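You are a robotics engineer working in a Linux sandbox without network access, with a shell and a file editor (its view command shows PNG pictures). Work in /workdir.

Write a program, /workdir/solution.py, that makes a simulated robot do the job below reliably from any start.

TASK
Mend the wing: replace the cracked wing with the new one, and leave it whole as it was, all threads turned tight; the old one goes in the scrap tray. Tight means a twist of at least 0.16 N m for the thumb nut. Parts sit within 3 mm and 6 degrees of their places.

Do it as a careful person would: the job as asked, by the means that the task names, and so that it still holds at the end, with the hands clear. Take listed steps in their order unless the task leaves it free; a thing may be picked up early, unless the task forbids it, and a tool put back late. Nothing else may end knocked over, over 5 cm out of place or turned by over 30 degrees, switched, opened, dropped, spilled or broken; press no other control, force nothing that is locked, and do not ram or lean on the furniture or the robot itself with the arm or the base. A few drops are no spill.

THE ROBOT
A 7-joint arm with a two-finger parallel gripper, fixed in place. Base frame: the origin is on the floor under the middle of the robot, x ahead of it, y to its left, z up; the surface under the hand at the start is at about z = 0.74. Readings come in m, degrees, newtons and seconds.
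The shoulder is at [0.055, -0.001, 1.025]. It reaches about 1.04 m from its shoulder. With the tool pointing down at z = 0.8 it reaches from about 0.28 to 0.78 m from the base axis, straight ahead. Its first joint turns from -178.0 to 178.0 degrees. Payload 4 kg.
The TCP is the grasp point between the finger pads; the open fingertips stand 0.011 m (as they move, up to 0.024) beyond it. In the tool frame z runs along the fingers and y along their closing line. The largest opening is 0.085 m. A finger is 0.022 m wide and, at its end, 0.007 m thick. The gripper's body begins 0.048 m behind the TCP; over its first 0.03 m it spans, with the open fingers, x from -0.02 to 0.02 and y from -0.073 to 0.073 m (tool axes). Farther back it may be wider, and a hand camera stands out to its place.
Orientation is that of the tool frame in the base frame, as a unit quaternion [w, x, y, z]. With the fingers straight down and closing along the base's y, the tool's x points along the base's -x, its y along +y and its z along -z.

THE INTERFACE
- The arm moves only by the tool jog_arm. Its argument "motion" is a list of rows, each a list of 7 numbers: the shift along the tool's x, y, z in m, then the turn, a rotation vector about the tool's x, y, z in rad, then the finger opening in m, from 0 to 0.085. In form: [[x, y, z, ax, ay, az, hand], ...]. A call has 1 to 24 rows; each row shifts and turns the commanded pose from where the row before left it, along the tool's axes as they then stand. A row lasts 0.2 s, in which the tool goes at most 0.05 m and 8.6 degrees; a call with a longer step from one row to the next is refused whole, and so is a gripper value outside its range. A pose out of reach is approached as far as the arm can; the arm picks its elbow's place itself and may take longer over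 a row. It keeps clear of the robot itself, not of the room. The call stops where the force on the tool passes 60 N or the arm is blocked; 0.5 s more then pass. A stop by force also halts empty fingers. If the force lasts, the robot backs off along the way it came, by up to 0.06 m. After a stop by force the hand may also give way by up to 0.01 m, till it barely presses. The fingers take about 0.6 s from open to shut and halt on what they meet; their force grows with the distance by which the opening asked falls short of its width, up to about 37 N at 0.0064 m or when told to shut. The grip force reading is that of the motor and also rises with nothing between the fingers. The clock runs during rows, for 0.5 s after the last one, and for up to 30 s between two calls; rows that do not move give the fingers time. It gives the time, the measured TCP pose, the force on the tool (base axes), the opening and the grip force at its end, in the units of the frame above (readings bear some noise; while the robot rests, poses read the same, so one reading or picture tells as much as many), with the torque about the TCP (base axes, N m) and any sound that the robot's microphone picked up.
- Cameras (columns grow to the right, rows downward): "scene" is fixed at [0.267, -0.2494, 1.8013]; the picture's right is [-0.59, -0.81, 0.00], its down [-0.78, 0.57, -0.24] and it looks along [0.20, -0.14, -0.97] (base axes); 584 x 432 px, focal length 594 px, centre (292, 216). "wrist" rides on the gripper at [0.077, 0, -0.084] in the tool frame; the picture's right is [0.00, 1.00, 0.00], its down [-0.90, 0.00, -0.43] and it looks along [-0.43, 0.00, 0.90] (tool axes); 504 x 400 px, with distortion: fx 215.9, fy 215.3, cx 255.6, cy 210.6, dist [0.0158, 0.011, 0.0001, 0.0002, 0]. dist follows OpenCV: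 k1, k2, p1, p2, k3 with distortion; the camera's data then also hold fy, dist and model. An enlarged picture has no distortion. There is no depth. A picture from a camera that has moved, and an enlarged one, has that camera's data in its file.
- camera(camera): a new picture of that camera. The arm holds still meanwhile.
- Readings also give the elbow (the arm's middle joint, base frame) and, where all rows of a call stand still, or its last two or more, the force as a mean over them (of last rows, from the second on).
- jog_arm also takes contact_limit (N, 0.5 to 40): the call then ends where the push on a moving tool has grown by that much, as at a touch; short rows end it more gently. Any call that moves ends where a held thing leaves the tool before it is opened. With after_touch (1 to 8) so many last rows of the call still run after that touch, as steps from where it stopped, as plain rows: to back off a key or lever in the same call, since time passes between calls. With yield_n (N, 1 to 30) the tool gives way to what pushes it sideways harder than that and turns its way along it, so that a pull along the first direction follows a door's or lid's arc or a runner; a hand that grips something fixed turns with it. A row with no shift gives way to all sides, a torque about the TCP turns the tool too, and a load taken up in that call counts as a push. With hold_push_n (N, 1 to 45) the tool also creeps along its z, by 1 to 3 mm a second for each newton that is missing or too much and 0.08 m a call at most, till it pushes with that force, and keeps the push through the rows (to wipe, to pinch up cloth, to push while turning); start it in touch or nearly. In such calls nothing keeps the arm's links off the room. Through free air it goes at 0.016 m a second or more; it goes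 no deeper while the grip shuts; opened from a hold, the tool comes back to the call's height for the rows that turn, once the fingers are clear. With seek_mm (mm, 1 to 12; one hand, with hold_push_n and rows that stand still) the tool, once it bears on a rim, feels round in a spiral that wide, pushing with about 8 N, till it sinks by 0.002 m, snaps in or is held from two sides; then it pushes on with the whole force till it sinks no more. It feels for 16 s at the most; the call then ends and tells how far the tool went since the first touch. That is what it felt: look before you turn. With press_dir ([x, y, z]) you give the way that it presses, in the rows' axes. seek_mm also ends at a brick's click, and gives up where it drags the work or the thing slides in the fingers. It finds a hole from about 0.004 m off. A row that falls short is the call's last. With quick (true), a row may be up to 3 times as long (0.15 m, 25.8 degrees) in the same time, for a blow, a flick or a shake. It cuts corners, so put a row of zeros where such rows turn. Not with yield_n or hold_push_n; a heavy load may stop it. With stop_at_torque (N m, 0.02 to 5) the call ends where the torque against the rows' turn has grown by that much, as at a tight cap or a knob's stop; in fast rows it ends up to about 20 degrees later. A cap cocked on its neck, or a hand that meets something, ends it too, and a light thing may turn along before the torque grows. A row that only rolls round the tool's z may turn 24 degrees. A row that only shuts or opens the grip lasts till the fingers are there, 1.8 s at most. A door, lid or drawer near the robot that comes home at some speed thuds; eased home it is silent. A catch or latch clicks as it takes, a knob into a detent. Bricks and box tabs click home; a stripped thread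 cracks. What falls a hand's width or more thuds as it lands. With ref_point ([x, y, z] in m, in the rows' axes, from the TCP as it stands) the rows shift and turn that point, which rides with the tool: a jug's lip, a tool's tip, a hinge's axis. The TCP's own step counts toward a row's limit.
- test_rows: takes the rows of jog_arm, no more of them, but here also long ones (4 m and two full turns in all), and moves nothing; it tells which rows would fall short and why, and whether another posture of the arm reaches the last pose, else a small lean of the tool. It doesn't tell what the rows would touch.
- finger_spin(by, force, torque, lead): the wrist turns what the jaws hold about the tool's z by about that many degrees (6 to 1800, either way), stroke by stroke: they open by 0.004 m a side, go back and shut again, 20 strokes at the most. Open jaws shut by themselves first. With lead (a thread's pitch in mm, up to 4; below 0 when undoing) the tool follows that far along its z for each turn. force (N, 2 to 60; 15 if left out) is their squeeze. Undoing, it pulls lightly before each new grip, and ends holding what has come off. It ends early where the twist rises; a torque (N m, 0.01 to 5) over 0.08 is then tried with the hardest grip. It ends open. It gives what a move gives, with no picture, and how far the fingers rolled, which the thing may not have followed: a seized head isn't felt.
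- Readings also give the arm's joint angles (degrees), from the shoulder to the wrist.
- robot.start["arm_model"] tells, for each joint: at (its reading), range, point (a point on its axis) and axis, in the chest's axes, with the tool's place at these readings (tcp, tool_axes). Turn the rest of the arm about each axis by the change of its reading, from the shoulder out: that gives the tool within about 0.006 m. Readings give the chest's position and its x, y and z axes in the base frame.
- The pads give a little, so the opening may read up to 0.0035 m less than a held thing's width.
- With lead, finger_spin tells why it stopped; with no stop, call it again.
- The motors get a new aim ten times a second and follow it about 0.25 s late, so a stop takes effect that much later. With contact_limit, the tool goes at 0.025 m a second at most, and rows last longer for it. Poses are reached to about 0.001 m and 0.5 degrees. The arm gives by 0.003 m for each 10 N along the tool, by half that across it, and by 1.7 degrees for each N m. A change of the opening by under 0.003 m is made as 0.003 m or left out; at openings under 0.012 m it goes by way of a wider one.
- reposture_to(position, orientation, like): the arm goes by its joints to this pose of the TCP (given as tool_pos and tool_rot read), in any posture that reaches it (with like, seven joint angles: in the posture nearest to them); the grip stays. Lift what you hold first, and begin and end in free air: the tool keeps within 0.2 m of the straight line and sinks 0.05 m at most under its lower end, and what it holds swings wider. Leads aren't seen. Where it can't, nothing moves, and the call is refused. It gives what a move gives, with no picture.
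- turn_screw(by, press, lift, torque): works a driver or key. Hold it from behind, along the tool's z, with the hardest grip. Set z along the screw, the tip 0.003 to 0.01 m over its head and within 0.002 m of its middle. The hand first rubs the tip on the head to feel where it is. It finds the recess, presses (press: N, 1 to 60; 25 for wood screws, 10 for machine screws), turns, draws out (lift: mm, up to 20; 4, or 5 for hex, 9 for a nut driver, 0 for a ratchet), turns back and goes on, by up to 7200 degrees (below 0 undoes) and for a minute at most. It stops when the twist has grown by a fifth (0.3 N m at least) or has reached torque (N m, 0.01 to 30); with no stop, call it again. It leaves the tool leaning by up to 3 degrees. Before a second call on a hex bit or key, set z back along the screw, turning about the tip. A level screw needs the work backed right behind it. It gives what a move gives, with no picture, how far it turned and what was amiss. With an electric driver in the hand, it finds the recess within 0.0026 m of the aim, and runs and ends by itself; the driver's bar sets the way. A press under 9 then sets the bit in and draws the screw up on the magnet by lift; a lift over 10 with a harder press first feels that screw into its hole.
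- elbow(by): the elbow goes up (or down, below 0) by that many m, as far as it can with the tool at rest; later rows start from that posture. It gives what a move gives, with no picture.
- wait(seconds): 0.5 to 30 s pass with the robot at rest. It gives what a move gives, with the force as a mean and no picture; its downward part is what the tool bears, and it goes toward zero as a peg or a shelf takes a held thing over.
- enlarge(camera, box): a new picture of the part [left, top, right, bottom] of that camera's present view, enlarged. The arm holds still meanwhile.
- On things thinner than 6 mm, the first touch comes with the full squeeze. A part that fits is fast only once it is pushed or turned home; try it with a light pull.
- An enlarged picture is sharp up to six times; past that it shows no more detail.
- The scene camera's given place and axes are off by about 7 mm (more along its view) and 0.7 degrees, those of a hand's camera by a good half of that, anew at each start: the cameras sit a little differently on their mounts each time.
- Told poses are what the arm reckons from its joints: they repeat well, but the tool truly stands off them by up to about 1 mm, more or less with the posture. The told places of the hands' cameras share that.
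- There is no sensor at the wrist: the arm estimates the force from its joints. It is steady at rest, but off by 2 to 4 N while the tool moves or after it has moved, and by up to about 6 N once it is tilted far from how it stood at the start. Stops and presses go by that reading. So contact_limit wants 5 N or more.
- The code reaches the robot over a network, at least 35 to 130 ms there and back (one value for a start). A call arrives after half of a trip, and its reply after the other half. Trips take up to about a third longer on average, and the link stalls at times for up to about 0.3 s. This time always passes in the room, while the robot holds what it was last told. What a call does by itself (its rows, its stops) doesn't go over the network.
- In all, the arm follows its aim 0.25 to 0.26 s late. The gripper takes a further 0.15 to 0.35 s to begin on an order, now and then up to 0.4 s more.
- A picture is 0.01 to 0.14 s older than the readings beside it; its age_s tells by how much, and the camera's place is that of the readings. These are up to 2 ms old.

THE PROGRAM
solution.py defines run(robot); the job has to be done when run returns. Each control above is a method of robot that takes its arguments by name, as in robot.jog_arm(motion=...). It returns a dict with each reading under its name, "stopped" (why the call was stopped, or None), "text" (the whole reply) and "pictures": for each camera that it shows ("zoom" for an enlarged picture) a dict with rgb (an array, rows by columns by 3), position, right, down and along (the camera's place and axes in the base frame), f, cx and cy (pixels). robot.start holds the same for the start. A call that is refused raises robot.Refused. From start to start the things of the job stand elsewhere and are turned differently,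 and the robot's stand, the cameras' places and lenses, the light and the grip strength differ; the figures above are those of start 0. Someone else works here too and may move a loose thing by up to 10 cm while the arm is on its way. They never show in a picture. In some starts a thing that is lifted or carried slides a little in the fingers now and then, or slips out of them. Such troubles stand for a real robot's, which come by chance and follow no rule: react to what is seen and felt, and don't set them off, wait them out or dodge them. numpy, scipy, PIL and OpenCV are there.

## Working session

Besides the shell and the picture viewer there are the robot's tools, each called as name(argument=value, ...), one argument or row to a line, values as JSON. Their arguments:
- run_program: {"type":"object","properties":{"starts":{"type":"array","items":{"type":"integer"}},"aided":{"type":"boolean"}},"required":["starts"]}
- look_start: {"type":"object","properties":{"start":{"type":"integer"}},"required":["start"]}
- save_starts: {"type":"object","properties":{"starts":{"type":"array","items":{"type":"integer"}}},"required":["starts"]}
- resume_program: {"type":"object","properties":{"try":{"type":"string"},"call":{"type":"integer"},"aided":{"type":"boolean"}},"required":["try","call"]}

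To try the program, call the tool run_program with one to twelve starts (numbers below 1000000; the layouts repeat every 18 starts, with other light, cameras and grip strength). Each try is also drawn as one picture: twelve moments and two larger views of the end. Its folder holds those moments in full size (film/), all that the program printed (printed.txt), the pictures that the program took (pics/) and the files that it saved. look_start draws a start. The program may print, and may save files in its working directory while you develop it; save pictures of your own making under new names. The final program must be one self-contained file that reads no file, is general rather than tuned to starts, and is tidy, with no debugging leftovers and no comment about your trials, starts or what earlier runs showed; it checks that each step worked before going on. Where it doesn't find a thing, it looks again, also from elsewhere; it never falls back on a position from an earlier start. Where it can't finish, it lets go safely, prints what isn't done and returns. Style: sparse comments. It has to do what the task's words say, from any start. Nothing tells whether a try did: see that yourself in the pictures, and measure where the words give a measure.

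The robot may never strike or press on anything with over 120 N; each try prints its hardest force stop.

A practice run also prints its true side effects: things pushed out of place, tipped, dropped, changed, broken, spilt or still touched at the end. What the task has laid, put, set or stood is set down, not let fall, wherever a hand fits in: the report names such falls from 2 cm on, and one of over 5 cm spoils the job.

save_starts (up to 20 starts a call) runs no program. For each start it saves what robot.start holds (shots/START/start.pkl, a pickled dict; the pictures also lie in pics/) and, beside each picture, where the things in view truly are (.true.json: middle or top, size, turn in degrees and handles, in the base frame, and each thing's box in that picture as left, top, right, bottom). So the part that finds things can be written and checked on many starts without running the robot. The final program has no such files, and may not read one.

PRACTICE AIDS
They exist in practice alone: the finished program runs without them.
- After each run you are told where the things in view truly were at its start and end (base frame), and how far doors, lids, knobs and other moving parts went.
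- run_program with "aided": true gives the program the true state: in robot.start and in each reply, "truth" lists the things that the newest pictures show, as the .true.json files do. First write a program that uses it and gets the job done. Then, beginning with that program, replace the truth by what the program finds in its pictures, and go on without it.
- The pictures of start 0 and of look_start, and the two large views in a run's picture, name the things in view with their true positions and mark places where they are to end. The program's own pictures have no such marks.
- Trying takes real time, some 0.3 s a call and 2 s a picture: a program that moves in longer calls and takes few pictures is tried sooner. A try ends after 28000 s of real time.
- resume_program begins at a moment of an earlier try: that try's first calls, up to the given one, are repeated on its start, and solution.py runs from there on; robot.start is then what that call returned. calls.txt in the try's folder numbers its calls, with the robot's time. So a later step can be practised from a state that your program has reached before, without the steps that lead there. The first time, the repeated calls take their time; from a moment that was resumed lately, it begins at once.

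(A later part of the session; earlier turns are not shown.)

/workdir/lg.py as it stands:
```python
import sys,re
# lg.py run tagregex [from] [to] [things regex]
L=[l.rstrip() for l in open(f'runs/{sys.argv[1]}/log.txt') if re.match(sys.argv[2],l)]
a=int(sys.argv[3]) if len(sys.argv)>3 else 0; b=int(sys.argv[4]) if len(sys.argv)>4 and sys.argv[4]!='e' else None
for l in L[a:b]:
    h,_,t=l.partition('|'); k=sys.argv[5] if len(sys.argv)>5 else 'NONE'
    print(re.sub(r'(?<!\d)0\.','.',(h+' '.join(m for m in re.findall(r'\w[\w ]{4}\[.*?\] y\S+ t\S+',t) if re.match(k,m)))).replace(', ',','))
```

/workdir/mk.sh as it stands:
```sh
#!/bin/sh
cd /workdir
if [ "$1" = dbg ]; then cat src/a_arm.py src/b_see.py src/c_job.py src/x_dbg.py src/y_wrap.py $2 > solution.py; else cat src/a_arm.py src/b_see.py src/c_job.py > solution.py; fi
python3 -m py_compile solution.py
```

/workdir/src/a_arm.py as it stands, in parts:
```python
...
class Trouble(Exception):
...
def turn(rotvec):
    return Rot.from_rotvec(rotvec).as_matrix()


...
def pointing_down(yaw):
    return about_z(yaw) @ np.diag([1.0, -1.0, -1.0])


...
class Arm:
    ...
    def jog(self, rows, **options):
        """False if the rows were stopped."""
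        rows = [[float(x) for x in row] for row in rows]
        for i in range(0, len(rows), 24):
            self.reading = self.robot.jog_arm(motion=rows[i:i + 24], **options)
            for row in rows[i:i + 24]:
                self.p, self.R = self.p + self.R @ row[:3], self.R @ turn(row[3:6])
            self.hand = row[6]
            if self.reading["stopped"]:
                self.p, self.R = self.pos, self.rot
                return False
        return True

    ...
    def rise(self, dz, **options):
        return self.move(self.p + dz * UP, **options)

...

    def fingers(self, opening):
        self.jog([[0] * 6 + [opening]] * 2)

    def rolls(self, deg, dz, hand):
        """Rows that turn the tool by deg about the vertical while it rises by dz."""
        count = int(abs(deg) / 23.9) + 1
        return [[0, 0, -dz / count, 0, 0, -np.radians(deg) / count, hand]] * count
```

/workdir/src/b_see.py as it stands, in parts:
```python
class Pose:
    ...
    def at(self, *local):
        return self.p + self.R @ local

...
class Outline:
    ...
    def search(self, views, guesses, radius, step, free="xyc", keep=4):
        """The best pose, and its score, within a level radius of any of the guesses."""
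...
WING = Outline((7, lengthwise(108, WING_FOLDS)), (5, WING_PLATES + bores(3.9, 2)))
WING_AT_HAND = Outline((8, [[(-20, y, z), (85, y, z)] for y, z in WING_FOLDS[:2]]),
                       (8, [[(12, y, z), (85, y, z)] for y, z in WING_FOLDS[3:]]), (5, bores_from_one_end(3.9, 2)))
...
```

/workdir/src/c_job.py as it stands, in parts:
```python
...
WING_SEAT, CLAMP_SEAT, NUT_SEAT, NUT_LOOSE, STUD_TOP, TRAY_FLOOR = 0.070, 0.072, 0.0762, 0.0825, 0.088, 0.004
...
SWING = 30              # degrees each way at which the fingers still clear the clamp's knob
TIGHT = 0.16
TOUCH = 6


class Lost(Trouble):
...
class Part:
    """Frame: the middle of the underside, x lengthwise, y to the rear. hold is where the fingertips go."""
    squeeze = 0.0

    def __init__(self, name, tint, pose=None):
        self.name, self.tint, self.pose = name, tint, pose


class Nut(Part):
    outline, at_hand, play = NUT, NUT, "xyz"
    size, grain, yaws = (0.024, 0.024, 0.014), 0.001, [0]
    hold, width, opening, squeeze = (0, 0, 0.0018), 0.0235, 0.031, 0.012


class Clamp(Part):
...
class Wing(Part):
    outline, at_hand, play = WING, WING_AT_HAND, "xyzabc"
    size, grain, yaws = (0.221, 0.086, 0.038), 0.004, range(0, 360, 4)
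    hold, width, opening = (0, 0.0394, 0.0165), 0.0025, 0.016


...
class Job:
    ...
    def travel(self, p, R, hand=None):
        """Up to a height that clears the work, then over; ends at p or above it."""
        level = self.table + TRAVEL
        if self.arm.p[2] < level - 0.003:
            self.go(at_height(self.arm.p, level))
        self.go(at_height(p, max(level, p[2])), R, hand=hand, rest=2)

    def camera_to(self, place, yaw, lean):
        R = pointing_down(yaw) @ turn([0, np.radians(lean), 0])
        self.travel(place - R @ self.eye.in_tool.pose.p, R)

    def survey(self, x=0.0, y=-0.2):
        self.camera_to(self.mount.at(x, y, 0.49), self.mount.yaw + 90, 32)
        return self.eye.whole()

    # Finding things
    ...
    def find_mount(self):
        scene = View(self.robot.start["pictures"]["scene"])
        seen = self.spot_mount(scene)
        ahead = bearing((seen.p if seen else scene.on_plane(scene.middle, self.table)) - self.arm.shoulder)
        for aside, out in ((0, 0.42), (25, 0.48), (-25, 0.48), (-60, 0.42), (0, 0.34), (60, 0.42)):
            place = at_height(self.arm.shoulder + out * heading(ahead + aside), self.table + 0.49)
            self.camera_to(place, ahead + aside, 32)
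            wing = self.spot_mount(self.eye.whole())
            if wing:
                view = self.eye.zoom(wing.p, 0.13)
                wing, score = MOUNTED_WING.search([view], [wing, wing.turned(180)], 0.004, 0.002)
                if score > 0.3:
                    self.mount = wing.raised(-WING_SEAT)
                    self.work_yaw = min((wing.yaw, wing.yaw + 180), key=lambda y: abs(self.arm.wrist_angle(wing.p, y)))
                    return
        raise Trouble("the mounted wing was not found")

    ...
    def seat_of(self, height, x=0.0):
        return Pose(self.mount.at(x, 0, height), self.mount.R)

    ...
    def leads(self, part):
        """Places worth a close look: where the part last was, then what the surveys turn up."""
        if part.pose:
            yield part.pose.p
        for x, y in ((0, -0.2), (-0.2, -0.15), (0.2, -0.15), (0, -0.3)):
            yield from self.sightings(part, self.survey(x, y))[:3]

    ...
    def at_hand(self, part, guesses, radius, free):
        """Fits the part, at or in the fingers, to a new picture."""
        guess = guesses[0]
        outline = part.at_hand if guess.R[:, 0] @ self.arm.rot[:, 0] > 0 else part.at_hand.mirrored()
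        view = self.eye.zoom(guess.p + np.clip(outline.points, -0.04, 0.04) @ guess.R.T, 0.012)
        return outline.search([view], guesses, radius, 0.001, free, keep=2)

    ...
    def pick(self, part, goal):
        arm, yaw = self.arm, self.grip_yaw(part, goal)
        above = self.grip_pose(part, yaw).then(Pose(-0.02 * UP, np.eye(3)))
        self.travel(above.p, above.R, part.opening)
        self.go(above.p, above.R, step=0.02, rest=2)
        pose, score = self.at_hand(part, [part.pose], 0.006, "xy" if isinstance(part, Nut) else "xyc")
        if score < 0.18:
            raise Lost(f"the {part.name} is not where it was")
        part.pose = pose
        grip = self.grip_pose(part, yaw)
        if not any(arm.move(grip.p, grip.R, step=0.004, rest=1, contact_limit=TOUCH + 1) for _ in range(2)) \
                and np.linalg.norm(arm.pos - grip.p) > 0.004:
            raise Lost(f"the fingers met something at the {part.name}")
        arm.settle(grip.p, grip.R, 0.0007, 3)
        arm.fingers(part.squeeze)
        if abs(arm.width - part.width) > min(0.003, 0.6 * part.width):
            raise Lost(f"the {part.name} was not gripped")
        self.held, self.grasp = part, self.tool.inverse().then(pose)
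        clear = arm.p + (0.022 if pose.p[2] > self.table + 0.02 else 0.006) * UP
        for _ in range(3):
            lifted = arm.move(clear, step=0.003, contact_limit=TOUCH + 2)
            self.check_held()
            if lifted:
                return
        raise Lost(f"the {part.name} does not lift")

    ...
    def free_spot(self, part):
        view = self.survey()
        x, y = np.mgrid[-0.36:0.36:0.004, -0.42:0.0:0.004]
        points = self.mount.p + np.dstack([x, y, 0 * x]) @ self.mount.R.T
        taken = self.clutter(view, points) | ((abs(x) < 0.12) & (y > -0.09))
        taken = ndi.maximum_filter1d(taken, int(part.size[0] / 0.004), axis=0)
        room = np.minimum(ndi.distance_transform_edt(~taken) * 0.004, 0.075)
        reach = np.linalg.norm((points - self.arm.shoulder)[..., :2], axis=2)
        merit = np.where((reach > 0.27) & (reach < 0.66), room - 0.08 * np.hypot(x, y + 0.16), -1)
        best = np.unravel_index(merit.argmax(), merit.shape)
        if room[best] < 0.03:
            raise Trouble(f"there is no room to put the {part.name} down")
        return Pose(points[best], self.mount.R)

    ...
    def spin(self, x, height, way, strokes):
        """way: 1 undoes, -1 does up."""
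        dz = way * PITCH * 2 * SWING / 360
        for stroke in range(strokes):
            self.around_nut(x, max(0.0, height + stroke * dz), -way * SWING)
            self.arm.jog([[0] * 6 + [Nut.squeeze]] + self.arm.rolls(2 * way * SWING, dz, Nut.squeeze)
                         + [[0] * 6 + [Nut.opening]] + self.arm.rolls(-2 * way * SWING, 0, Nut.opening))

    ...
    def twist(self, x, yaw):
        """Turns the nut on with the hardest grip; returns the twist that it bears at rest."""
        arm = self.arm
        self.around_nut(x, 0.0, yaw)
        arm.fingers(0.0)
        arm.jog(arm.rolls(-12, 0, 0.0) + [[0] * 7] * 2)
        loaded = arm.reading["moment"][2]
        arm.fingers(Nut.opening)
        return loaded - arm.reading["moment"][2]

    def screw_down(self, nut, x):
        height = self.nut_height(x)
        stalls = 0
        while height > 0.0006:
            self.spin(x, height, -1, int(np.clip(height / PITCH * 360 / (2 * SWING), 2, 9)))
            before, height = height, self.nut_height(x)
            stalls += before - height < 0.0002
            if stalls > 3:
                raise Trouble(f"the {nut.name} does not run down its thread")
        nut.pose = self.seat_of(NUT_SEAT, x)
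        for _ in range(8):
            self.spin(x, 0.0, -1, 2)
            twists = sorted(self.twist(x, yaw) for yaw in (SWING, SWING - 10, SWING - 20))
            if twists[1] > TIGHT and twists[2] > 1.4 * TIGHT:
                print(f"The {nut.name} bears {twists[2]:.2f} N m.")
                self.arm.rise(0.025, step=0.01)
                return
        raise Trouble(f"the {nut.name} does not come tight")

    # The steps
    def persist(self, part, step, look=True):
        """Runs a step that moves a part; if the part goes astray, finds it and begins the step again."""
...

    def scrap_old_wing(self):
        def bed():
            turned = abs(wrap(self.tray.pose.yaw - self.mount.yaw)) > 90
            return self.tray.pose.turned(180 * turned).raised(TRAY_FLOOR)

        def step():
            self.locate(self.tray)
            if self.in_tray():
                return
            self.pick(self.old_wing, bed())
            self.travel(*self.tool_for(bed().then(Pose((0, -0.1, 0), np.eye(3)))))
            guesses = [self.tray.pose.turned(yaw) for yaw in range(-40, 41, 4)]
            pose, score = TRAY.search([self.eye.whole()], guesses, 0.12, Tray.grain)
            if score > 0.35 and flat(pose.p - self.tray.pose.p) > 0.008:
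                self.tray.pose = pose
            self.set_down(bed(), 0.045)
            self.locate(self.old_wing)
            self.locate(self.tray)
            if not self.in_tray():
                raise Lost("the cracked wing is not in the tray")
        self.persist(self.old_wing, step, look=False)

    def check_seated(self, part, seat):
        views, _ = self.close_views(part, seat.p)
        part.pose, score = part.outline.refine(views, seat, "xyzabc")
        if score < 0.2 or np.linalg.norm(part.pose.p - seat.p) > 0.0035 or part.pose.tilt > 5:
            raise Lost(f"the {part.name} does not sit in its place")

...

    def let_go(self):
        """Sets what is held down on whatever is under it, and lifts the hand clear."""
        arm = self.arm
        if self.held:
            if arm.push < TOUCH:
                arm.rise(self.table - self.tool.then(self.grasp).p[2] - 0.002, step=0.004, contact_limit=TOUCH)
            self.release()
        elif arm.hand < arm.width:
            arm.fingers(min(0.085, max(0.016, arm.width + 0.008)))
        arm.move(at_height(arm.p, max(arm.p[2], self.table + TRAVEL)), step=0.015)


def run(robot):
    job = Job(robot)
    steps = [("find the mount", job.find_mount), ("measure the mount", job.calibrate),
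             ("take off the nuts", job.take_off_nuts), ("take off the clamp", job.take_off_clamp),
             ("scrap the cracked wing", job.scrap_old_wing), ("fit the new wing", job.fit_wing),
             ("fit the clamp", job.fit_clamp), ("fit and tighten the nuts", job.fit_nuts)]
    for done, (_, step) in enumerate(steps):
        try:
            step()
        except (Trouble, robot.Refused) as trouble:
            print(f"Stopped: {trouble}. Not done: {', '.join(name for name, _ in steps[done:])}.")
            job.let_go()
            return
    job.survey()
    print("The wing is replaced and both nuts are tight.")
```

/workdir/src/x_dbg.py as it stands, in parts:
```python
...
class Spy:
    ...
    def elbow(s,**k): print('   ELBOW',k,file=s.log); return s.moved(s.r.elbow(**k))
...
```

View /workdir/v/a.png

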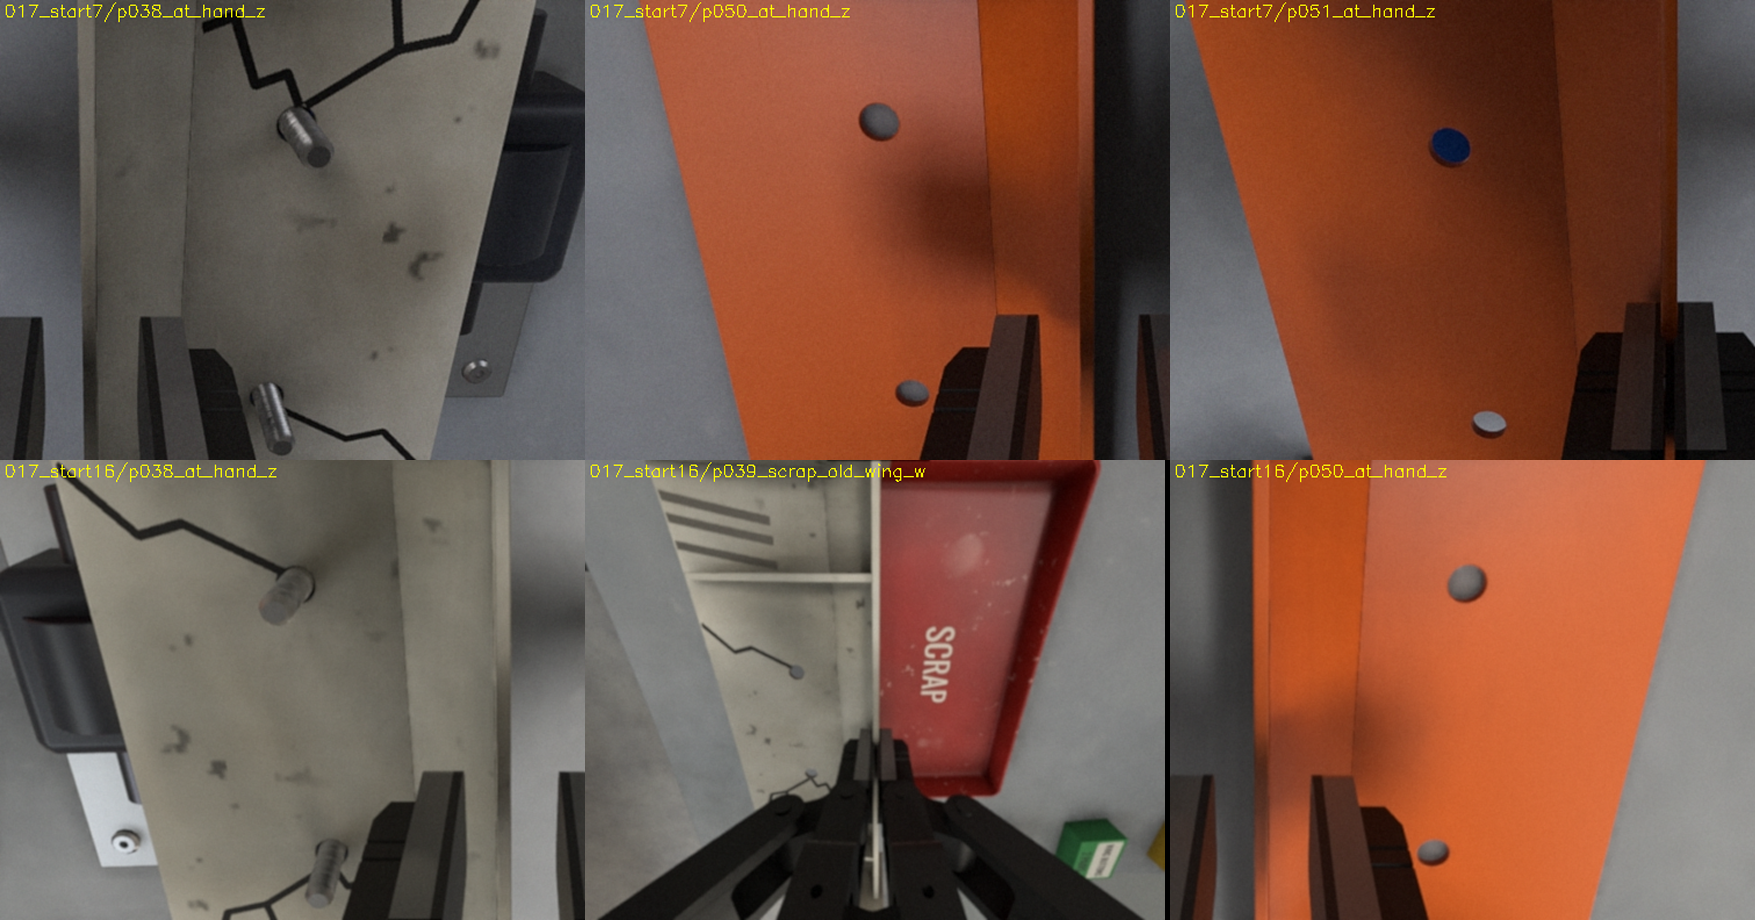

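```bash
cd /workdir && python3 - <<'E'
def sub(f,pairs):
    s=open(f).read()
    for a,b in pairs:
        assert s.count(a)==1,(s.count(a),a)
        s=s.replace(a,b)
    open(f,'w').write(s)
open('ed.py','w').write('''def sub(f,pairs):
    s=open(f).read()
    for a,b in pairs:
        assert s.count(a)==1,(s.count(a),a)
        s=s.replace(a,b)
    open(f,'w').write(s)
def method(f,name,new):
    import re
    s=open(f).read()
    m=re.search(r'^    def %s\\(.*?(?=^    def |^    # |^    @|^\\n\\n|^\\ndef |\\Z)'%name,s,re.S|re.M); assert m,name
    tail=m[0][len(m[0].rstrip('\\n')):]
    open(f,'w').write(s[:m.start()]+(new.strip('\\n')+tail if new else '')+s[m.end():])
''')
sub('src/a_arm.py',[
('''            if self.reading["stopped"]:
''','''            if self.reading["stopped"] or "out of reach" in self.reading["text"]:
'''),
('"""False if the rows were stopped."""','"""False if the rows were stopped or fell short."""'),
('''    def fingers(self, opening):''','''    def lift_elbow(self):
        """The elbow sags sideways over many moves, which would run the shoulder into its stops."""
        if abs(self.reading["joint angles"][2]) > 25:
            self.reading = self.robot.elbow(by=0.2)

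    def unwind(self):
        self.jog(self.rolls(-self.reading["joint angles"][6] / 2, 0, self.hand))

    def fingers(self, opening):'''),
])
sub('src/c_job.py',[
('''hand=hand, rest=2)

    def camera_to(self, place, yaw, lean):
        R = pointing_down(yaw) @ turn([0, np.radians(lean), 0])
        self.travel(place - R @ self.eye.in_tool.pose.p, R)

    def survey(self, x=0.0, y=-0.2):
        self.camera_to(self.mount.at(x, y, 0.49), self.mount.yaw + 90, 32)
''','''hand=hand, rest=2)
        self.arm.lift_elbow()

    def camera_to(self, place, yaw, lean, hand=None):
        R = pointing_down(yaw) @ turn([0, np.radians(lean), 0])
        self.travel(place - R @ self.eye.in_tool.pose.p, R, None if self.held else hand)

    def survey(self, x=0.0, y=-0.13):
        self.camera_to(self.mount.at(x, y, 0.49), self.mount.yaw + 90, 20, WIDE)
'''),
('''TOUCH = 6
''','''TOUCH = 6
WIDE = 0.085
'''),
('''        for aside, out in ((0, 0.42), (25, 0.48), (-25, 0.48), (-60, 0.42), (0, 0.34), (60, 0.42)):''',
'''        self.arm.unwind()
        for aside, out in ((0, 0.5), (25, 0.54), (-25, 0.54), (-60, 0.5), (0, 0.44), (60, 0.5)):'''),
('self.camera_to(place, ahead + aside, 32)','self.camera_to(place, ahead + aside, 22, WIDE)'),
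('((0, -0.2), (-0.2, -0.15), (0.2, -0.15), (0, -0.3))','((0, -0.13), (-0.22, -0.15), (0.22, -0.15), (0, -0.22))'),
('''        pose, score = self.at_hand(part, [part.pose], 0.006, "xy" if isinstance(part, Nut) else "xyc")
        if score < 0.18:
''','''        free, radius, sure = ("xy" if isinstance(part, Nut) else "xyc"), 0.006, part.sure
        if isinstance(part, Wing) and np.linalg.norm(part.pose.p - self.seat_of(WING_SEAT).p) < 0.004:
            free, radius, sure = "yc", 0.0, 0.1      # the studs hide the bores
        pose, score = self.at_hand(part, [part.pose], radius, free)
        if score < sure:
'''),
('''    squeeze = 0.0

''','''    squeeze, sure = 0.0, 0.18

'''),
('''outline, at_hand, play = WING, WING_AT_HAND, "xyzabc"''','''outline, at_hand, play, sure = WING, WING_AT_HAND, "xyzabc", 0.33'''),
('* 0.004, 0.075)','* 0.004, 0.055)'),
('arm.jog(arm.rolls(-12, 0, 0.0) + [[0] * 7] * 2)','arm.jog(arm.rolls(-12, 0, 0.0))'),
('''        for _ in range(8):
            self.spin(x, 0.0, -1, 2)
            twists = sorted(self.twist(x, yaw) for yaw in (SWING, SWING - 10, SWING - 20))
            if twists[1] > TIGHT and twists[2] > 1.4 * TIGHT:
                print(f"The {nut.name} bears {twists[2]:.2f} N m.")
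                self.arm.rise(0.025, step=0.01)
                return
        raise Trouble(f"the {nut.name} does not come tight")
''','''        twists = [0.0]
        for _ in range(10):
            self.spin(x, 0.0, -1, 2)
            twists.append(max(self.twist(x, yaw) for yaw in (SWING, SWING - 10, SWING - 20)))
            nut.twist = sorted(twists)[-2]
            if nut.twist > 1.25 * TIGHT:
                break
        self.arm.rise(0.025, step=0.01)
'''),
('''0.0235, 0.031, 0.012
''','''0.0235, 0.031, 0.012
    twist = 0.0
'''),
('''            stalls += before - height < 0.0002
            if stalls > 3:
''','''            stalls += before - height < 0.0002
            if stalls and height < 0.0015:
                break
            if stalls > 3:
'''),
('''    def let_go(self):''','''    def check_all(self):
        self.scrap_old_wing(look=True)
        self.check_seated(self.new_wing, self.seat_of(WING_SEAT))
        for nut in self.nuts:
            print(f"The {nut.name} bears {nut.twist:.2f} N m.")
            if nut.twist < TIGHT:
                raise Trouble(f"the {nut.name} did not come tight")

    def let_go(self):'''),
('def scrap_old_wing(self):','def scrap_old_wing(self, look=False):'),
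('self.persist(self.old_wing, step, look=False)','self.persist(self.old_wing, step, look)'),
('''("fit and tighten the nuts", job.fit_nuts)]''','''("fit and tighten the nuts", job.fit_nuts),
             ("check the work", job.check_all)]'''),
])
E
./mk.sh dbg
```

```text
(no output)
```

run_program(
  starts=[18,19,20,21,22,23,24,27,28,30,31,35],
  aided=true,
)

```text
start 18: the program ran to its end; ended at 1126 s after 593 calls; force stops 0; side effects: none; picture: runs/019_start18/film.png
truly, at the start (base frame, m): new wing middle [0.668, -0.238, 0.759], turned 111.0 degrees; wing clamp middle [0.513, -0.371, 0.82], turned -135.0 degrees; thumb nut middle [0.535, -0.349, 0.823], turned -135.0 degrees; thumb nut middle [0.49, -0.394, 0.823], turned -135.0 degrees; cracked wing middle [0.513, -0.372, 0.829], turned -135.0 degrees; scrap top [0.229, -0.52, 0.744], turned -152.0 degrees; scrap tray middle [0.229, -0.52, 0.758], turned -152.0 degrees
truly, at the end (base frame, m): new wing middle [0.513, -0.372, 0.829], turned -135.0 degrees; wing clamp middle [0.513, -0.371, 0.82], turned -135.0 degrees; thumb nut middle [0.535, -0.349, 0.823], turned -98.0 degrees; thumb nut middle [0.49, -0.394, 0.823], turned 147.0 degrees; cracked wing middle [0.229, -0.522, 0.763], turned -152.0 degrees; scrap top [0.229, -0.52, 0.744], turned -152.0 degrees
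The first nut bears 0.25 N m.
The second nut bears 0.35 N m.
The wing is replaced and both nuts are tight.

start 19: the program ran to its end; ended at 1071 s after 578 calls; force stops 0; side effects: none; picture: runs/019_start19/film.png
truly, at the start (base frame, m): new wing middle [0.653, 0.319, 0.759], turned 160.0 degrees; wing clamp middle [0.675, 0.05, 0.82], turned -90.0 degrees; thumb nut middle [0.675, 0.082, 0.823], turned -90.0 degrees; thumb nut middle [0.675, 0.018, 0.823], turned -90.0 degrees; cracked wing middle [0.676, 0.05, 0.829], turned -90.0 degrees; scrap top [0.715, -0.188, 0.744], turned -86.0 degrees; scrap tray middle [0.715, -0.188, 0.758], turned -86.0 degrees; polish tub middle [0.69, -0.485, 0.759], turned -86.0 degrees
truly, at the end (base frame, m): new wing middle [0.676, 0.05, 0.829], turned -90.0 degrees; wing clamp middle [0.675, 0.051, 0.82], turned -90.0 degrees; thumb nut middle [0.675, 0.082, 0.823], turned 153.0 degrees; thumb nut middle [0.675, 0.018, 0.823], turned -102.0 degrees; cracked wing middle [0.717, -0.187, 0.763], turned -87.0 degrees; scrap top [0.715, -0.188, 0.744], turned -86.0 degrees
Trying again: the cracked wing slipped out of the fingers.
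The first nut bears 0.31 N m.
The second nut bears 0.29 N m.
The wing is replaced and both nuts are tight.

start 20: the program ran to its end; ended at 1098 s after 569 calls; force stops 0; side effects: none; picture: runs/019_start20/film.png
truly, at the start (base frame, m): new wing middle [0.514, -0.134, 0.759], turned 28.0 degrees; wing clamp middle [0.583, -0.371, 0.82], turned -135.0 degrees; thumb nut middle [0.606, -0.349, 0.823], turned -135.0 degrees; thumb nut middle [0.561, -0.394, 0.823], turned -135.0 degrees; cracked wing middle [0.584, -0.372, 0.829], turned -135.0 degrees; scrap top [0.315, -0.497, 0.744], turned -117.0 degrees
truly, at the end (base frame, m): new wing middle [0.585, -0.371, 0.829], turned -135.0 degrees; wing clamp middle [0.584, -0.372, 0.82], turned -135.0 degrees; thumb nut middle [0.606, -0.349, 0.823], turned -36.0 degrees; thumb nut middle [0.561, -0.394, 0.823], turned 23.0 degrees; cracked wing middle [0.314, -0.499, 0.763], turned -117.0 degrees; scrap top [0.315, -0.497, 0.744], turned -117.0 degrees
The first nut bears 0.35 N m.
The second nut bears 0.29 N m.
The wing is replaced and both nuts are tight.

start 21: the program ran to its end; ended at 1017 s after 553 calls; force stops 0; side effects: none; picture: runs/019_start21/film.png
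truly, at the start (base frame, m): new wing middle [0.512, 0.32, 0.759], turned 116.0 degrees; wing clamp middle [0.575, 0.05, 0.82], turned -90.0 degrees; thumb nut middle [0.575, 0.082, 0.823], turned -90.0 degrees; thumb nut middle [0.575, 0.018, 0.823], turned -90.0 degrees; cracked wing middle [0.576, 0.05, 0.829], turned -90.0 degrees; scrap top [0.436, -0.182, 0.744], turned -109.0 degrees; wing leaflet middle [0.775, -0.004, 0.873], turned -93.0 degrees
truly, at the end (base frame, m): new wing middle [0.575, 0.05, 0.829], turned -90.0 degrees; wing clamp middle [0.576, 0.05, 0.82], turned -90.0 degrees; thumb nut middle [0.575, 0.082, 0.823], turned -114.0 degrees; thumb nut middle [0.575, 0.018, 0.823], turned -172.0 degrees; cracked wing middle [0.448, -0.186, 0.763], turned -109.0 degrees; scrap top [0.436, -0.182, 0.744], turned -109.0 degrees; scrap tray middle [0.436, -0.182, 0.758], turned -109.0 degrees
The first nut bears 0.33 N m.
The second nut bears 0.21 N m.
The wing is replaced and both nuts are tight.

start 22: the program ran to its end; ended at 1041 s after 550 calls; force stops 0; side effects: none; picture: runs/019_start22/film.png
truly, at the start (base frame, m): new wing middle [0.512, -0.494, 0.759], turned 96.0 degrees; wing clamp middle [0.3, -0.575, 0.82], turned -180.0 degrees; thumb nut middle [0.332, -0.575, 0.823], turned -180.0 degrees; thumb nut middle [0.268, -0.575, 0.823], turned -180.0 degrees; cracked wing middle [0.3, -0.576, 0.829], turned -180.0 degrees; scrap top [0.003, -0.487, 0.744], turned 179.0 degrees; scrap tray middle [0.003, -0.487, 0.758], turned 179.0 degrees; wing leaflet middle [0.265, -0.78, 0.873], turned 168.0 degrees
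truly, at the end (base frame, m): new wing middle [0.3, -0.576, 0.829], turned 180.0 degrees; wing clamp middle [0.3, -0.575, 0.82], turned 180.0 degrees; thumb nut middle [0.332, -0.575, 0.823], turned -9.0 degrees; thumb nut middle [0.268, -0.575, 0.823], turned 101.0 degrees; cracked wing middle [0.001, -0.489, 0.763], turned 179.0 degrees; scrap top [0.003, -0.487, 0.744], turned 179.0 degrees
The first nut bears 0.30 N m.
The second nut bears 0.28 N m.
The wing is replaced and both nuts are tight.

start 23: the program ran to its end; ended at 1100 s after 606 calls; force stops 0; side effects: none; picture: runs/019_start23/film.png
truly, at the start (base frame, m): new wing middle [0.642, -0.184, 0.759], turned -129.0 degrees; wing clamp middle [0.442, -0.442, 0.82], turned -135.0 degrees; thumb nut middle [0.465, -0.419, 0.823], turned -135.0 degrees; thumb nut middle [0.419, -0.465, 0.823], turned -135.0 degrees; cracked wing middle [0.443, -0.443, 0.829], turned -135.0 degrees; scrap top [0.218, -0.654, 0.744], turned -151.0 degrees; wing leaflet middle [0.63, -0.568, 0.873], turned -135.0 degrees
truly, at the end (base frame, m): new wing middle [0.442, -0.443, 0.829], turned -135.0 degrees; wing clamp middle [0.442, -0.442, 0.82], turned -136.0 degrees; thumb nut middle [0.465, -0.419, 0.823], turned 137.0 degrees; thumb nut middle [0.419, -0.465, 0.823], turned -90.0 degrees; cracked wing middle [0.219, -0.655, 0.763], turned -150.0 degrees; scrap top [0.218, -0.654, 0.744], turned -151.0 degrees
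Trying again: the new wing slipped out of the fingers.
The first nut bears 0.24 N m.
The second nut bears 0.33 N m.
The wing is replaced and both nuts are tight.

start 24: the program ran to its end; ended at 1037 s after 556 calls; force stops 0; side effects: none; picture: runs/019_start24/film.png
truly, at the start (base frame, m): new wing middle [0.648, -0.194, 0.759], turned -46.0 degrees; wing clamp middle [0.548, -0.407, 0.82], turned -135.0 degrees; thumb nut middle [0.571, -0.384, 0.823], turned -135.0 degrees; thumb nut middle [0.525, -0.429, 0.823], turned -135.0 degrees; cracked wing middle [0.549, -0.407, 0.829], turned -135.0 degrees; scrap top [0.318, -0.569, 0.744], turned -151.0 degrees
truly, at the end (base frame, m): new wing middle [0.549, -0.407, 0.829], turned -135.0 degrees; wing clamp middle [0.548, -0.407, 0.82], turned -135.0 degrees; thumb nut middle [0.571, -0.384, 0.823], turned -100.0 degrees; thumb nut middle [0.525, -0.429, 0.823], turned -79.0 degrees; cracked wing middle [0.317, -0.57, 0.763], turned -151.0 degrees; scrap top [0.318, -0.569, 0.744], turned -151.0 degrees
The first nut bears 0.32 N m.
The second nut bears 0.39 N m.
The wing is replaced and both nuts are tight.

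start 27: the program ran to its end; ended at 1123 s after 598 calls; force stops 0; side effects: none; picture: runs/019_start27/film.png
truly, at the start (base frame, m): new wing middle [0.613, -0.053, 0.759], turned 94.0 degrees; wing clamp middle [0.548, -0.336, 0.82], turned -135.0 degrees; thumb nut middle [0.571, -0.313, 0.823], turned -135.0 degrees; thumb nut middle [0.525, -0.359, 0.823], turned -135.0 degrees; cracked wing middle [0.549, -0.337, 0.829], turned -135.0 degrees; scrap top [0.323, -0.485, 0.744], turned -120.0 degrees
truly, at the end (base frame, m): new wing middle [0.55, -0.337, 0.829], turned -135.0 degrees; wing clamp middle [0.548, -0.335, 0.82], turned -135.0 degrees; thumb nut middle [0.571, -0.313, 0.823], turned 142.0 degrees; thumb nut middle [0.525, -0.359, 0.823], turned 84.0 degrees; cracked wing middle [0.323, -0.485, 0.763], turned -120.0 degrees; scrap top [0.323, -0.485, 0.744], turned -120.0 degrees
Trying again: the new wing is not where it was.
The first nut bears 0.26 N m.
The second nut bears 0.41 N m.
The wing is replaced and both nuts are tight.

start 28: the program ran to its end; ended at 1117 s after 578 calls; force stops 0; side effects: none; picture: runs/019_start28/film.png
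truly, at the start (base frame, m): new wing middle [0.67, -0.184, 0.759], turned 65.0 degrees; wing clamp middle [0.513, -0.371, 0.82], turned -135.0 degrees; thumb nut middle [0.535, -0.349, 0.823], turned -135.0 degrees; thumb nut middle [0.49, -0.394, 0.823], turned -135.0 degrees; cracked wing middle [0.513, -0.372, 0.829], turned -135.0 degrees; scrap top [0.301, -0.584, 0.744], turned -122.0 degrees
truly, at the end (base frame, m): new wing middle [0.513, -0.372, 0.829], turned -135.0 degrees; wing clamp middle [0.513, -0.371, 0.82], turned -135.0 degrees; thumb nut middle [0.535, -0.349, 0.823], turned 40.0 degrees; thumb nut middle [0.49, -0.394, 0.823], turned 22.0 degrees; cracked wing middle [0.303, -0.586, 0.763], turned -122.0 degrees; scrap top [0.301, -0.584, 0.744], turned -122.0 degrees
Trying again: the clamp was not gripped.
The first nut bears 0.27 N m.
The second nut bears 0.29 N m.
The wing is replaced and both nuts are tight.

start 30: the program ran to its end; ended at 1155 s after 615 calls; force stops 0; side effects: none; picture: runs/019_start30/film.png
truly, at the start (base frame, m): new wing middle [0.513, 0.423, 0.759], turned 171.0 degrees; wing clamp middle [0.575, 0.2, 0.82], turned -90.0 degrees; thumb nut middle [0.575, 0.232, 0.823], turned -90.0 degrees; thumb nut middle [0.575, 0.168, 0.823], turned -90.0 degrees; cracked wing middle [0.576, 0.2, 0.829], turned -90.0 degrees; scrap top [0.53, -0.061, 0.744], turned -109.0 degrees
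truly, at the end (base frame, m): new wing middle [0.576, 0.199, 0.829], turned -90.0 degrees; wing clamp middle [0.576, 0.2, 0.82], turned -90.0 degrees; thumb nut middle [0.575, 0.232, 0.823], turned -54.0 degrees; thumb nut middle [0.575, 0.168, 0.823], turned 71.0 degrees; cracked wing middle [0.531, -0.062, 0.763], turned -109.0 degrees; scrap top [0.53, -0.061, 0.744], turned -109.0 degrees
The first nut bears 0.28 N m.
The second nut bears 0.31 N m.
The wing is replaced and both nuts are tight.

start 31: the program ran to its end; ended at 1134 s after 621 calls; force stops 0; side effects: none; picture: runs/019_start31/film.png
truly, at the start (base frame, m): new wing middle [0.481, -0.219, 0.759], turned -78.0 degrees; wing clamp middle [0.513, -0.513, 0.82], turned -135.0 degrees; thumb nut middle [0.535, -0.49, 0.823], turned -135.0 degrees; thumb nut middle [0.49, -0.535, 0.823], turned -135.0 degrees; cracked wing middle [0.513, -0.513, 0.829], turned -135.0 degrees; scrap top [0.22, -0.635, 0.744], turned -124.0 degrees
truly, at the end (base frame, m): new wing middle [0.513, -0.513, 0.829], turned -135.0 degrees; wing clamp middle [0.513, -0.514, 0.82], turned -135.0 degrees; thumb nut middle [0.535, -0.49, 0.823], turned 56.0 degrees; thumb nut middle [0.49, -0.535, 0.823], turned -30.0 degrees; cracked wing middle [0.222, -0.636, 0.763], turned -124.0 degrees; scrap top [0.22, -0.635, 0.744], turned -124.0 degrees
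Trying again: the second nut is not where it was.
The first nut bears 0.25 N m.
The second nut bears 0.26 N m.
The wing is replaced and both nuts are tight.

start 35: the program ran to its end; ended at 1105 s after 566 calls; force stops 0; side effects: none; picture: runs/019_start35/film.png
truly, at the start (base frame, m): new wing middle [0.26, 0.485, 0.759], turned 34.0 degrees; wing clamp middle [0.548, 0.407, 0.82], turned -45.0 degrees; thumb nut middle [0.525, 0.429, 0.823], turned -45.0 degrees; thumb nut middle [0.571, 0.384, 0.823], turned -45.0 degrees; cracked wing middle [0.549, 0.407, 0.829], turned -45.0 degrees; scrap top [0.653, 0.11, 0.744], turned -19.0 degrees; scrap tray middle [0.653, 0.11, 0.758], turned -19.0 degrees
truly, at the end (base frame, m): new wing middle [0.549, 0.406, 0.829], turned -45.0 degrees; wing clamp middle [0.548, 0.407, 0.82], turned -45.0 degrees; thumb nut middle [0.525, 0.429, 0.823], turned -136.0 degrees; thumb nut middle [0.571, 0.384, 0.823], turned 167.0 degrees; cracked wing middle [0.655, 0.113, 0.763], turned -18.0 degrees; scrap top [0.653, 0.11, 0.744], turned -19.0 degrees
The first nut bears 0.33 N m.
The second nut bears 0.38 N m.
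The wing is replaced and both nuts are tight.
```

View /workdir/runs/019_start19/film.png

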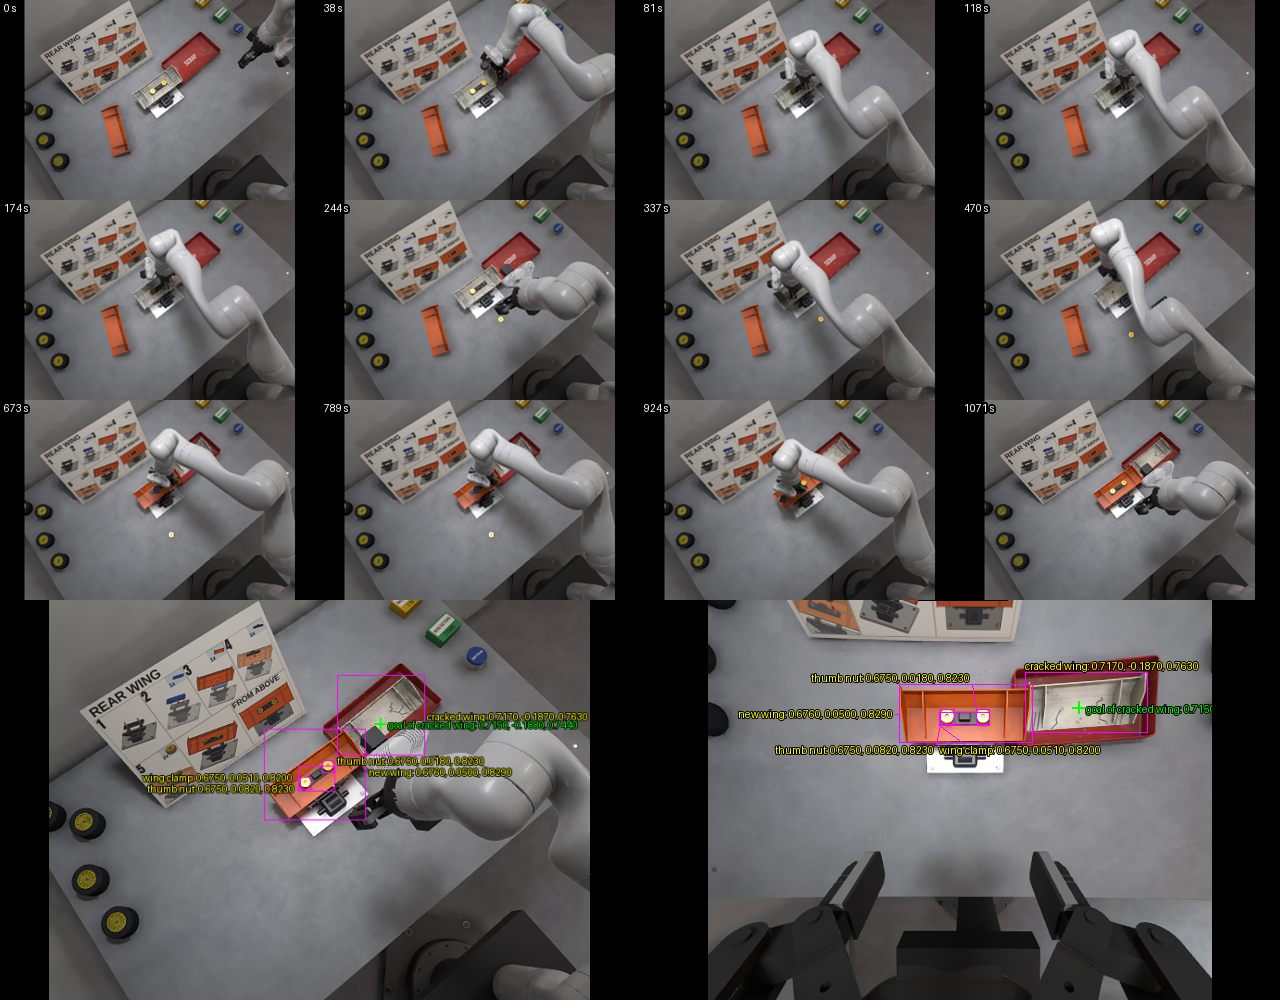

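```bash
cd /workdir; python3 lg.py 019_start19 . 0 e crack | grep -B4 -A3 'left the tool' | cut -c1-210; echo; python3 lg.py 019_start23 . 0 e new | grep -B4 -A3 'left the tool' | cut -c1-210; echo;  python3 lg.py 019_start28 . 0 e 'wing ' | grep -B12 -A3 '^!  pick' | cut -c1-210; echo; python3 lg.py 019_start21 . 0 e crack | grep -A45 '>  scrap_old' | grep -e search -e '^<' -e set_down -e lower| head -14| cut -c1-210
```

```text
pick 476.4 [.7144,.0505,.85] y-90.3 l.2 F [-1.6,.4,.3] Mz .2 w .016 .0 J13,58,24,50,-20,75,-85   crack[.676,.05,.829] y-90.0 t0
pick 477.8 [.7143,.0504,.8501] y-90.3 l.2 F [-1.9,.3,.1] Mz .21 w .0024 38.8 J13,58,24,50,-20,75,-85   crack[.676,.05,.829] y-90.0 t0
pick 480.0 [.7145,.0503,.8725] y-90.3 l.3 F [-1.6,1.5,-.6] Mz .01 w .0045 .0 J13,57,24,48,-20,78,-85   crack[.68,.05,.832] y-91.0 t13
<  pick None P([.0002,.0388,.0399] y-.3 t179.8) world P([.6757,.0502,.8325] y-90.0 t.1) crack[.68,.05,.832] y-91.0 t13
scrap_old_wing 480.9 [.7141,.0504,.8852] y-90.3 l.2 F [1.5,.2,.7] Mz .19 w .0 36.5 J13,57,24,47,-20,80,-86 stopped in row 1: the held thing left the tool; the commanded pose is now the measured one  crack[.675,
>  let_go ()
let_go 481.6 [.7144,.0503,.8895] y-90.3 l.2 F [-1.6,1.7,-1.2] Mz .01 w .0 35.8 J13,56,24,46,-20,80,-86   crack[.675,.051,.829] y-91.0 t0
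<  let_go None  crack[.675,.051,.829] y-91.0 t0

pick 537.3 [.6718,-.2092,.7815] y50.6 l.1 F [-.3,-.8,1.0] Mz .07 w .016 .1 J-26,62,-17,56,16,64,61   new w[.642,-.184,.759] y-129.0 t0
pick 538.7 [.6719,-.2091,.7814] y50.6 l.1 F [-.3,-.9,.9] Mz .07 w .0024 38.7 J-26,62,-17,56,16,64,61   new w[.643,-.185,.759] y-129.0 t0
pick 539.8 [.6718,-.2088,.7871] y50.6 l.1 F [.0,.0,.3] Mz -.07 w .0024 38.2 J-26,61,-17,56,16,65,61   new w[.643,-.184,.765] y-129.0 t0
<  pick None P([-.0001,-.0396,.0406] y180.0 t179.9) world P([.6411,-.1836,.7466] y-129.4 t.0) new w[.643,-.184,.765] y-129.0 t0
fit 541.3 [.6724,-.2084,.891] y50.6 l.1 F [-.5,.3,1.1] Mz -.08 w .0 33.5 J-25,55,-17,48,14,78,63 stopped in row 3: the held thing left the tool; the commanded pose is now the measured one  new w[.645,-.184,.759
>  let_go ()
let_go 541.9 [.6724,-.2083,.8909] y50.6 l.3 F [-.5,.2,1.3] Mz -.07 w .0 33.5 J-25,56,-17,48,14,78,62 stopped in row 1: the held thing left the tool; the commanded pose is now the measured one  new w[.645,-.184,
<  let_go None  new w[.645,-.184,.759] y-130.0 t0
>  locate (new wing)
locate 547.2 [.6512,-.1053,.9785] y-134.8 l8.0 F [-.9,-1.1,.5] Mz -.07 w .0 33.5 J2,49,25,47,-11,91,-119   new w[.645,-.184,.759] y-130.0 t0

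locate 586.6 [.318,-.3272,.9145] y44.8 l8.3 F [-.5,1.0,.5] Mz -.21 w .0161 .2 J-75,26,-24,102,3,55,96   wing [.307,-.221,.748] y-135.0 t0
   PIC p060_locate_z
   search 132 (P([.3071,-.22,.7378] y44.2 t.0),.6091) 1.3s
<  locate None P([.3071,-.22,.7378] y44.2 t.0) wing [.307,-.221,.748] y-135.0 t0
>  pick (clamp,P([.5128,-.3703,.8126] y-135.0 t.0))
pick 590.3 [.3074,-.2201,.8902] y44.2 l.3 F [-.1,.7,.4] Mz -.22 w .0259 .0 J-59,18,-22,120,10,44,76   wing [.307,-.221,.748] y-135.0 t0
pick 592.5 [.3073,-.2202,.7868] y44.2 l.1 F [-.2,-.7,.7] Mz -.12 w .0259 .1 J-52,31,-14,127,19,23,67   wing [.307,-.221,.748] y-135.0 t0
>  at_hand (clamp,..,.0060,xyc)
   PIC p061_at_hand_z
<  at_hand (P([.3064,-.221,.7378] y44.8 t.0),.4609)  wing [.307,-.221,.748] y-135.0 t0
pick 594.7 [.3062,-.221,.7671] y44.7 l.1 F [.2,-1.6,.9] Mz -.11 w .0259 .0 J-51,34,-12,128,20,19,66   wing [.307,-.221,.748] y-135.0 t0
pick 596.1 [.3062,-.2212,.7683] y44.7 l.2 F [-.5,-1.5,4.1] Mz -.01 w .018 37.6 J-51,34,-12,128,20,19,66   wing [.308,-.222,.748] y-136.0 t3
!  pick Lost('the clamp was not gripped') wing [.308,-.222,.748] y-136.0 t3
>  let_go ()
let_go 597.4 [.3062,-.221,.7669] y44.7 l.2 F [-.3,-1.5,.5] Mz -.03 w .0264 .1 J-51,34,-12,128,20,19,66   wing [.308,-.223,.748] y-135.0 t0
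let_go 599.8 [.3059,-.2209,.8901] y44.7 l.1 F [.3,-.7,-.9] Mz -.25 w .0264 .1 J-60,18,-22,120,10,44,77   wing [.308,-.223,.748] y-135.0 t0

<  survey ..  crack[.576,.05,.829] y-90.0 t0
   search 126 (P([.4364,-.1822,.7399] y70.8 t.0),.7965) 1.0s
<  locate None P([.4364,-.1823,.7402] y70.8 t.0) crack[.576,.05,.829] y-90.0 t0
<  at_hand (P([.575,.0504,.8102] y-90.0 t.0),.3500)  crack[.576,.05,.829] y-90.0 t0
<  pick None P([.0003,.039,.0397] y.2 t179.8) world P([.5747,.0505,.8314] y-90.0 t.1) crack[.575,.05,.85] y-90.0 t0
   search 126 (P([.4479,-.186,.7402] y70.8 t.0),.4572) 4.5s
>  set_down (P([.4479,-.186,.7442] y-109.2 t.0),.0450)
set_down 489.9 [.4842,-.1983,.8894] y-109.1 l.2 F [-.6,-.7,-1.5] Mz -.09 w .0024 35.6 J-10,32,24,96,-15,55,-70   crack[.448,-.186,.868] y-109.0 t0
set_down 491.0 [.4836,-.1988,.8283] y-109.1 l.2 F [-.3,-.1,1.5] Mz -.04 w .0024 35.7 J-11,37,21,100,-18,46,-68   crack[.447,-.186,.807] y-109.0 t0
>  lower (.7442)
lower 496.4 [.4842,-.1988,.7839] y-109.1 l.2 F [-1.1,-.1,3.0] Mz .02 w .0024 34.8 J-13,42,19,102,-21,40,-66   crack[.448,-.187,.763] y-109.0 t0
lower 497.1 [.4841,-.1986,.7839] y-109.1 l.2 F [-.3,-.1,2.2] Mz -.06 w .0024 35.3 J-13,42,19,102,-21,40,-66   crack[.448,-.186,.763] y-109.0 t0
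<  lower .0000  crack[.448,-.186,.763] y-109.0 t0
set_down 498.8 [.4842,-.1985,.7829] y-109.1 l.2 F [-.2,-.2,.7] Mz -.04 w .016 .1 J-13,42,19,102,-21,40,-65   crack[.448,-.186,.763] y-109.0 t0
```

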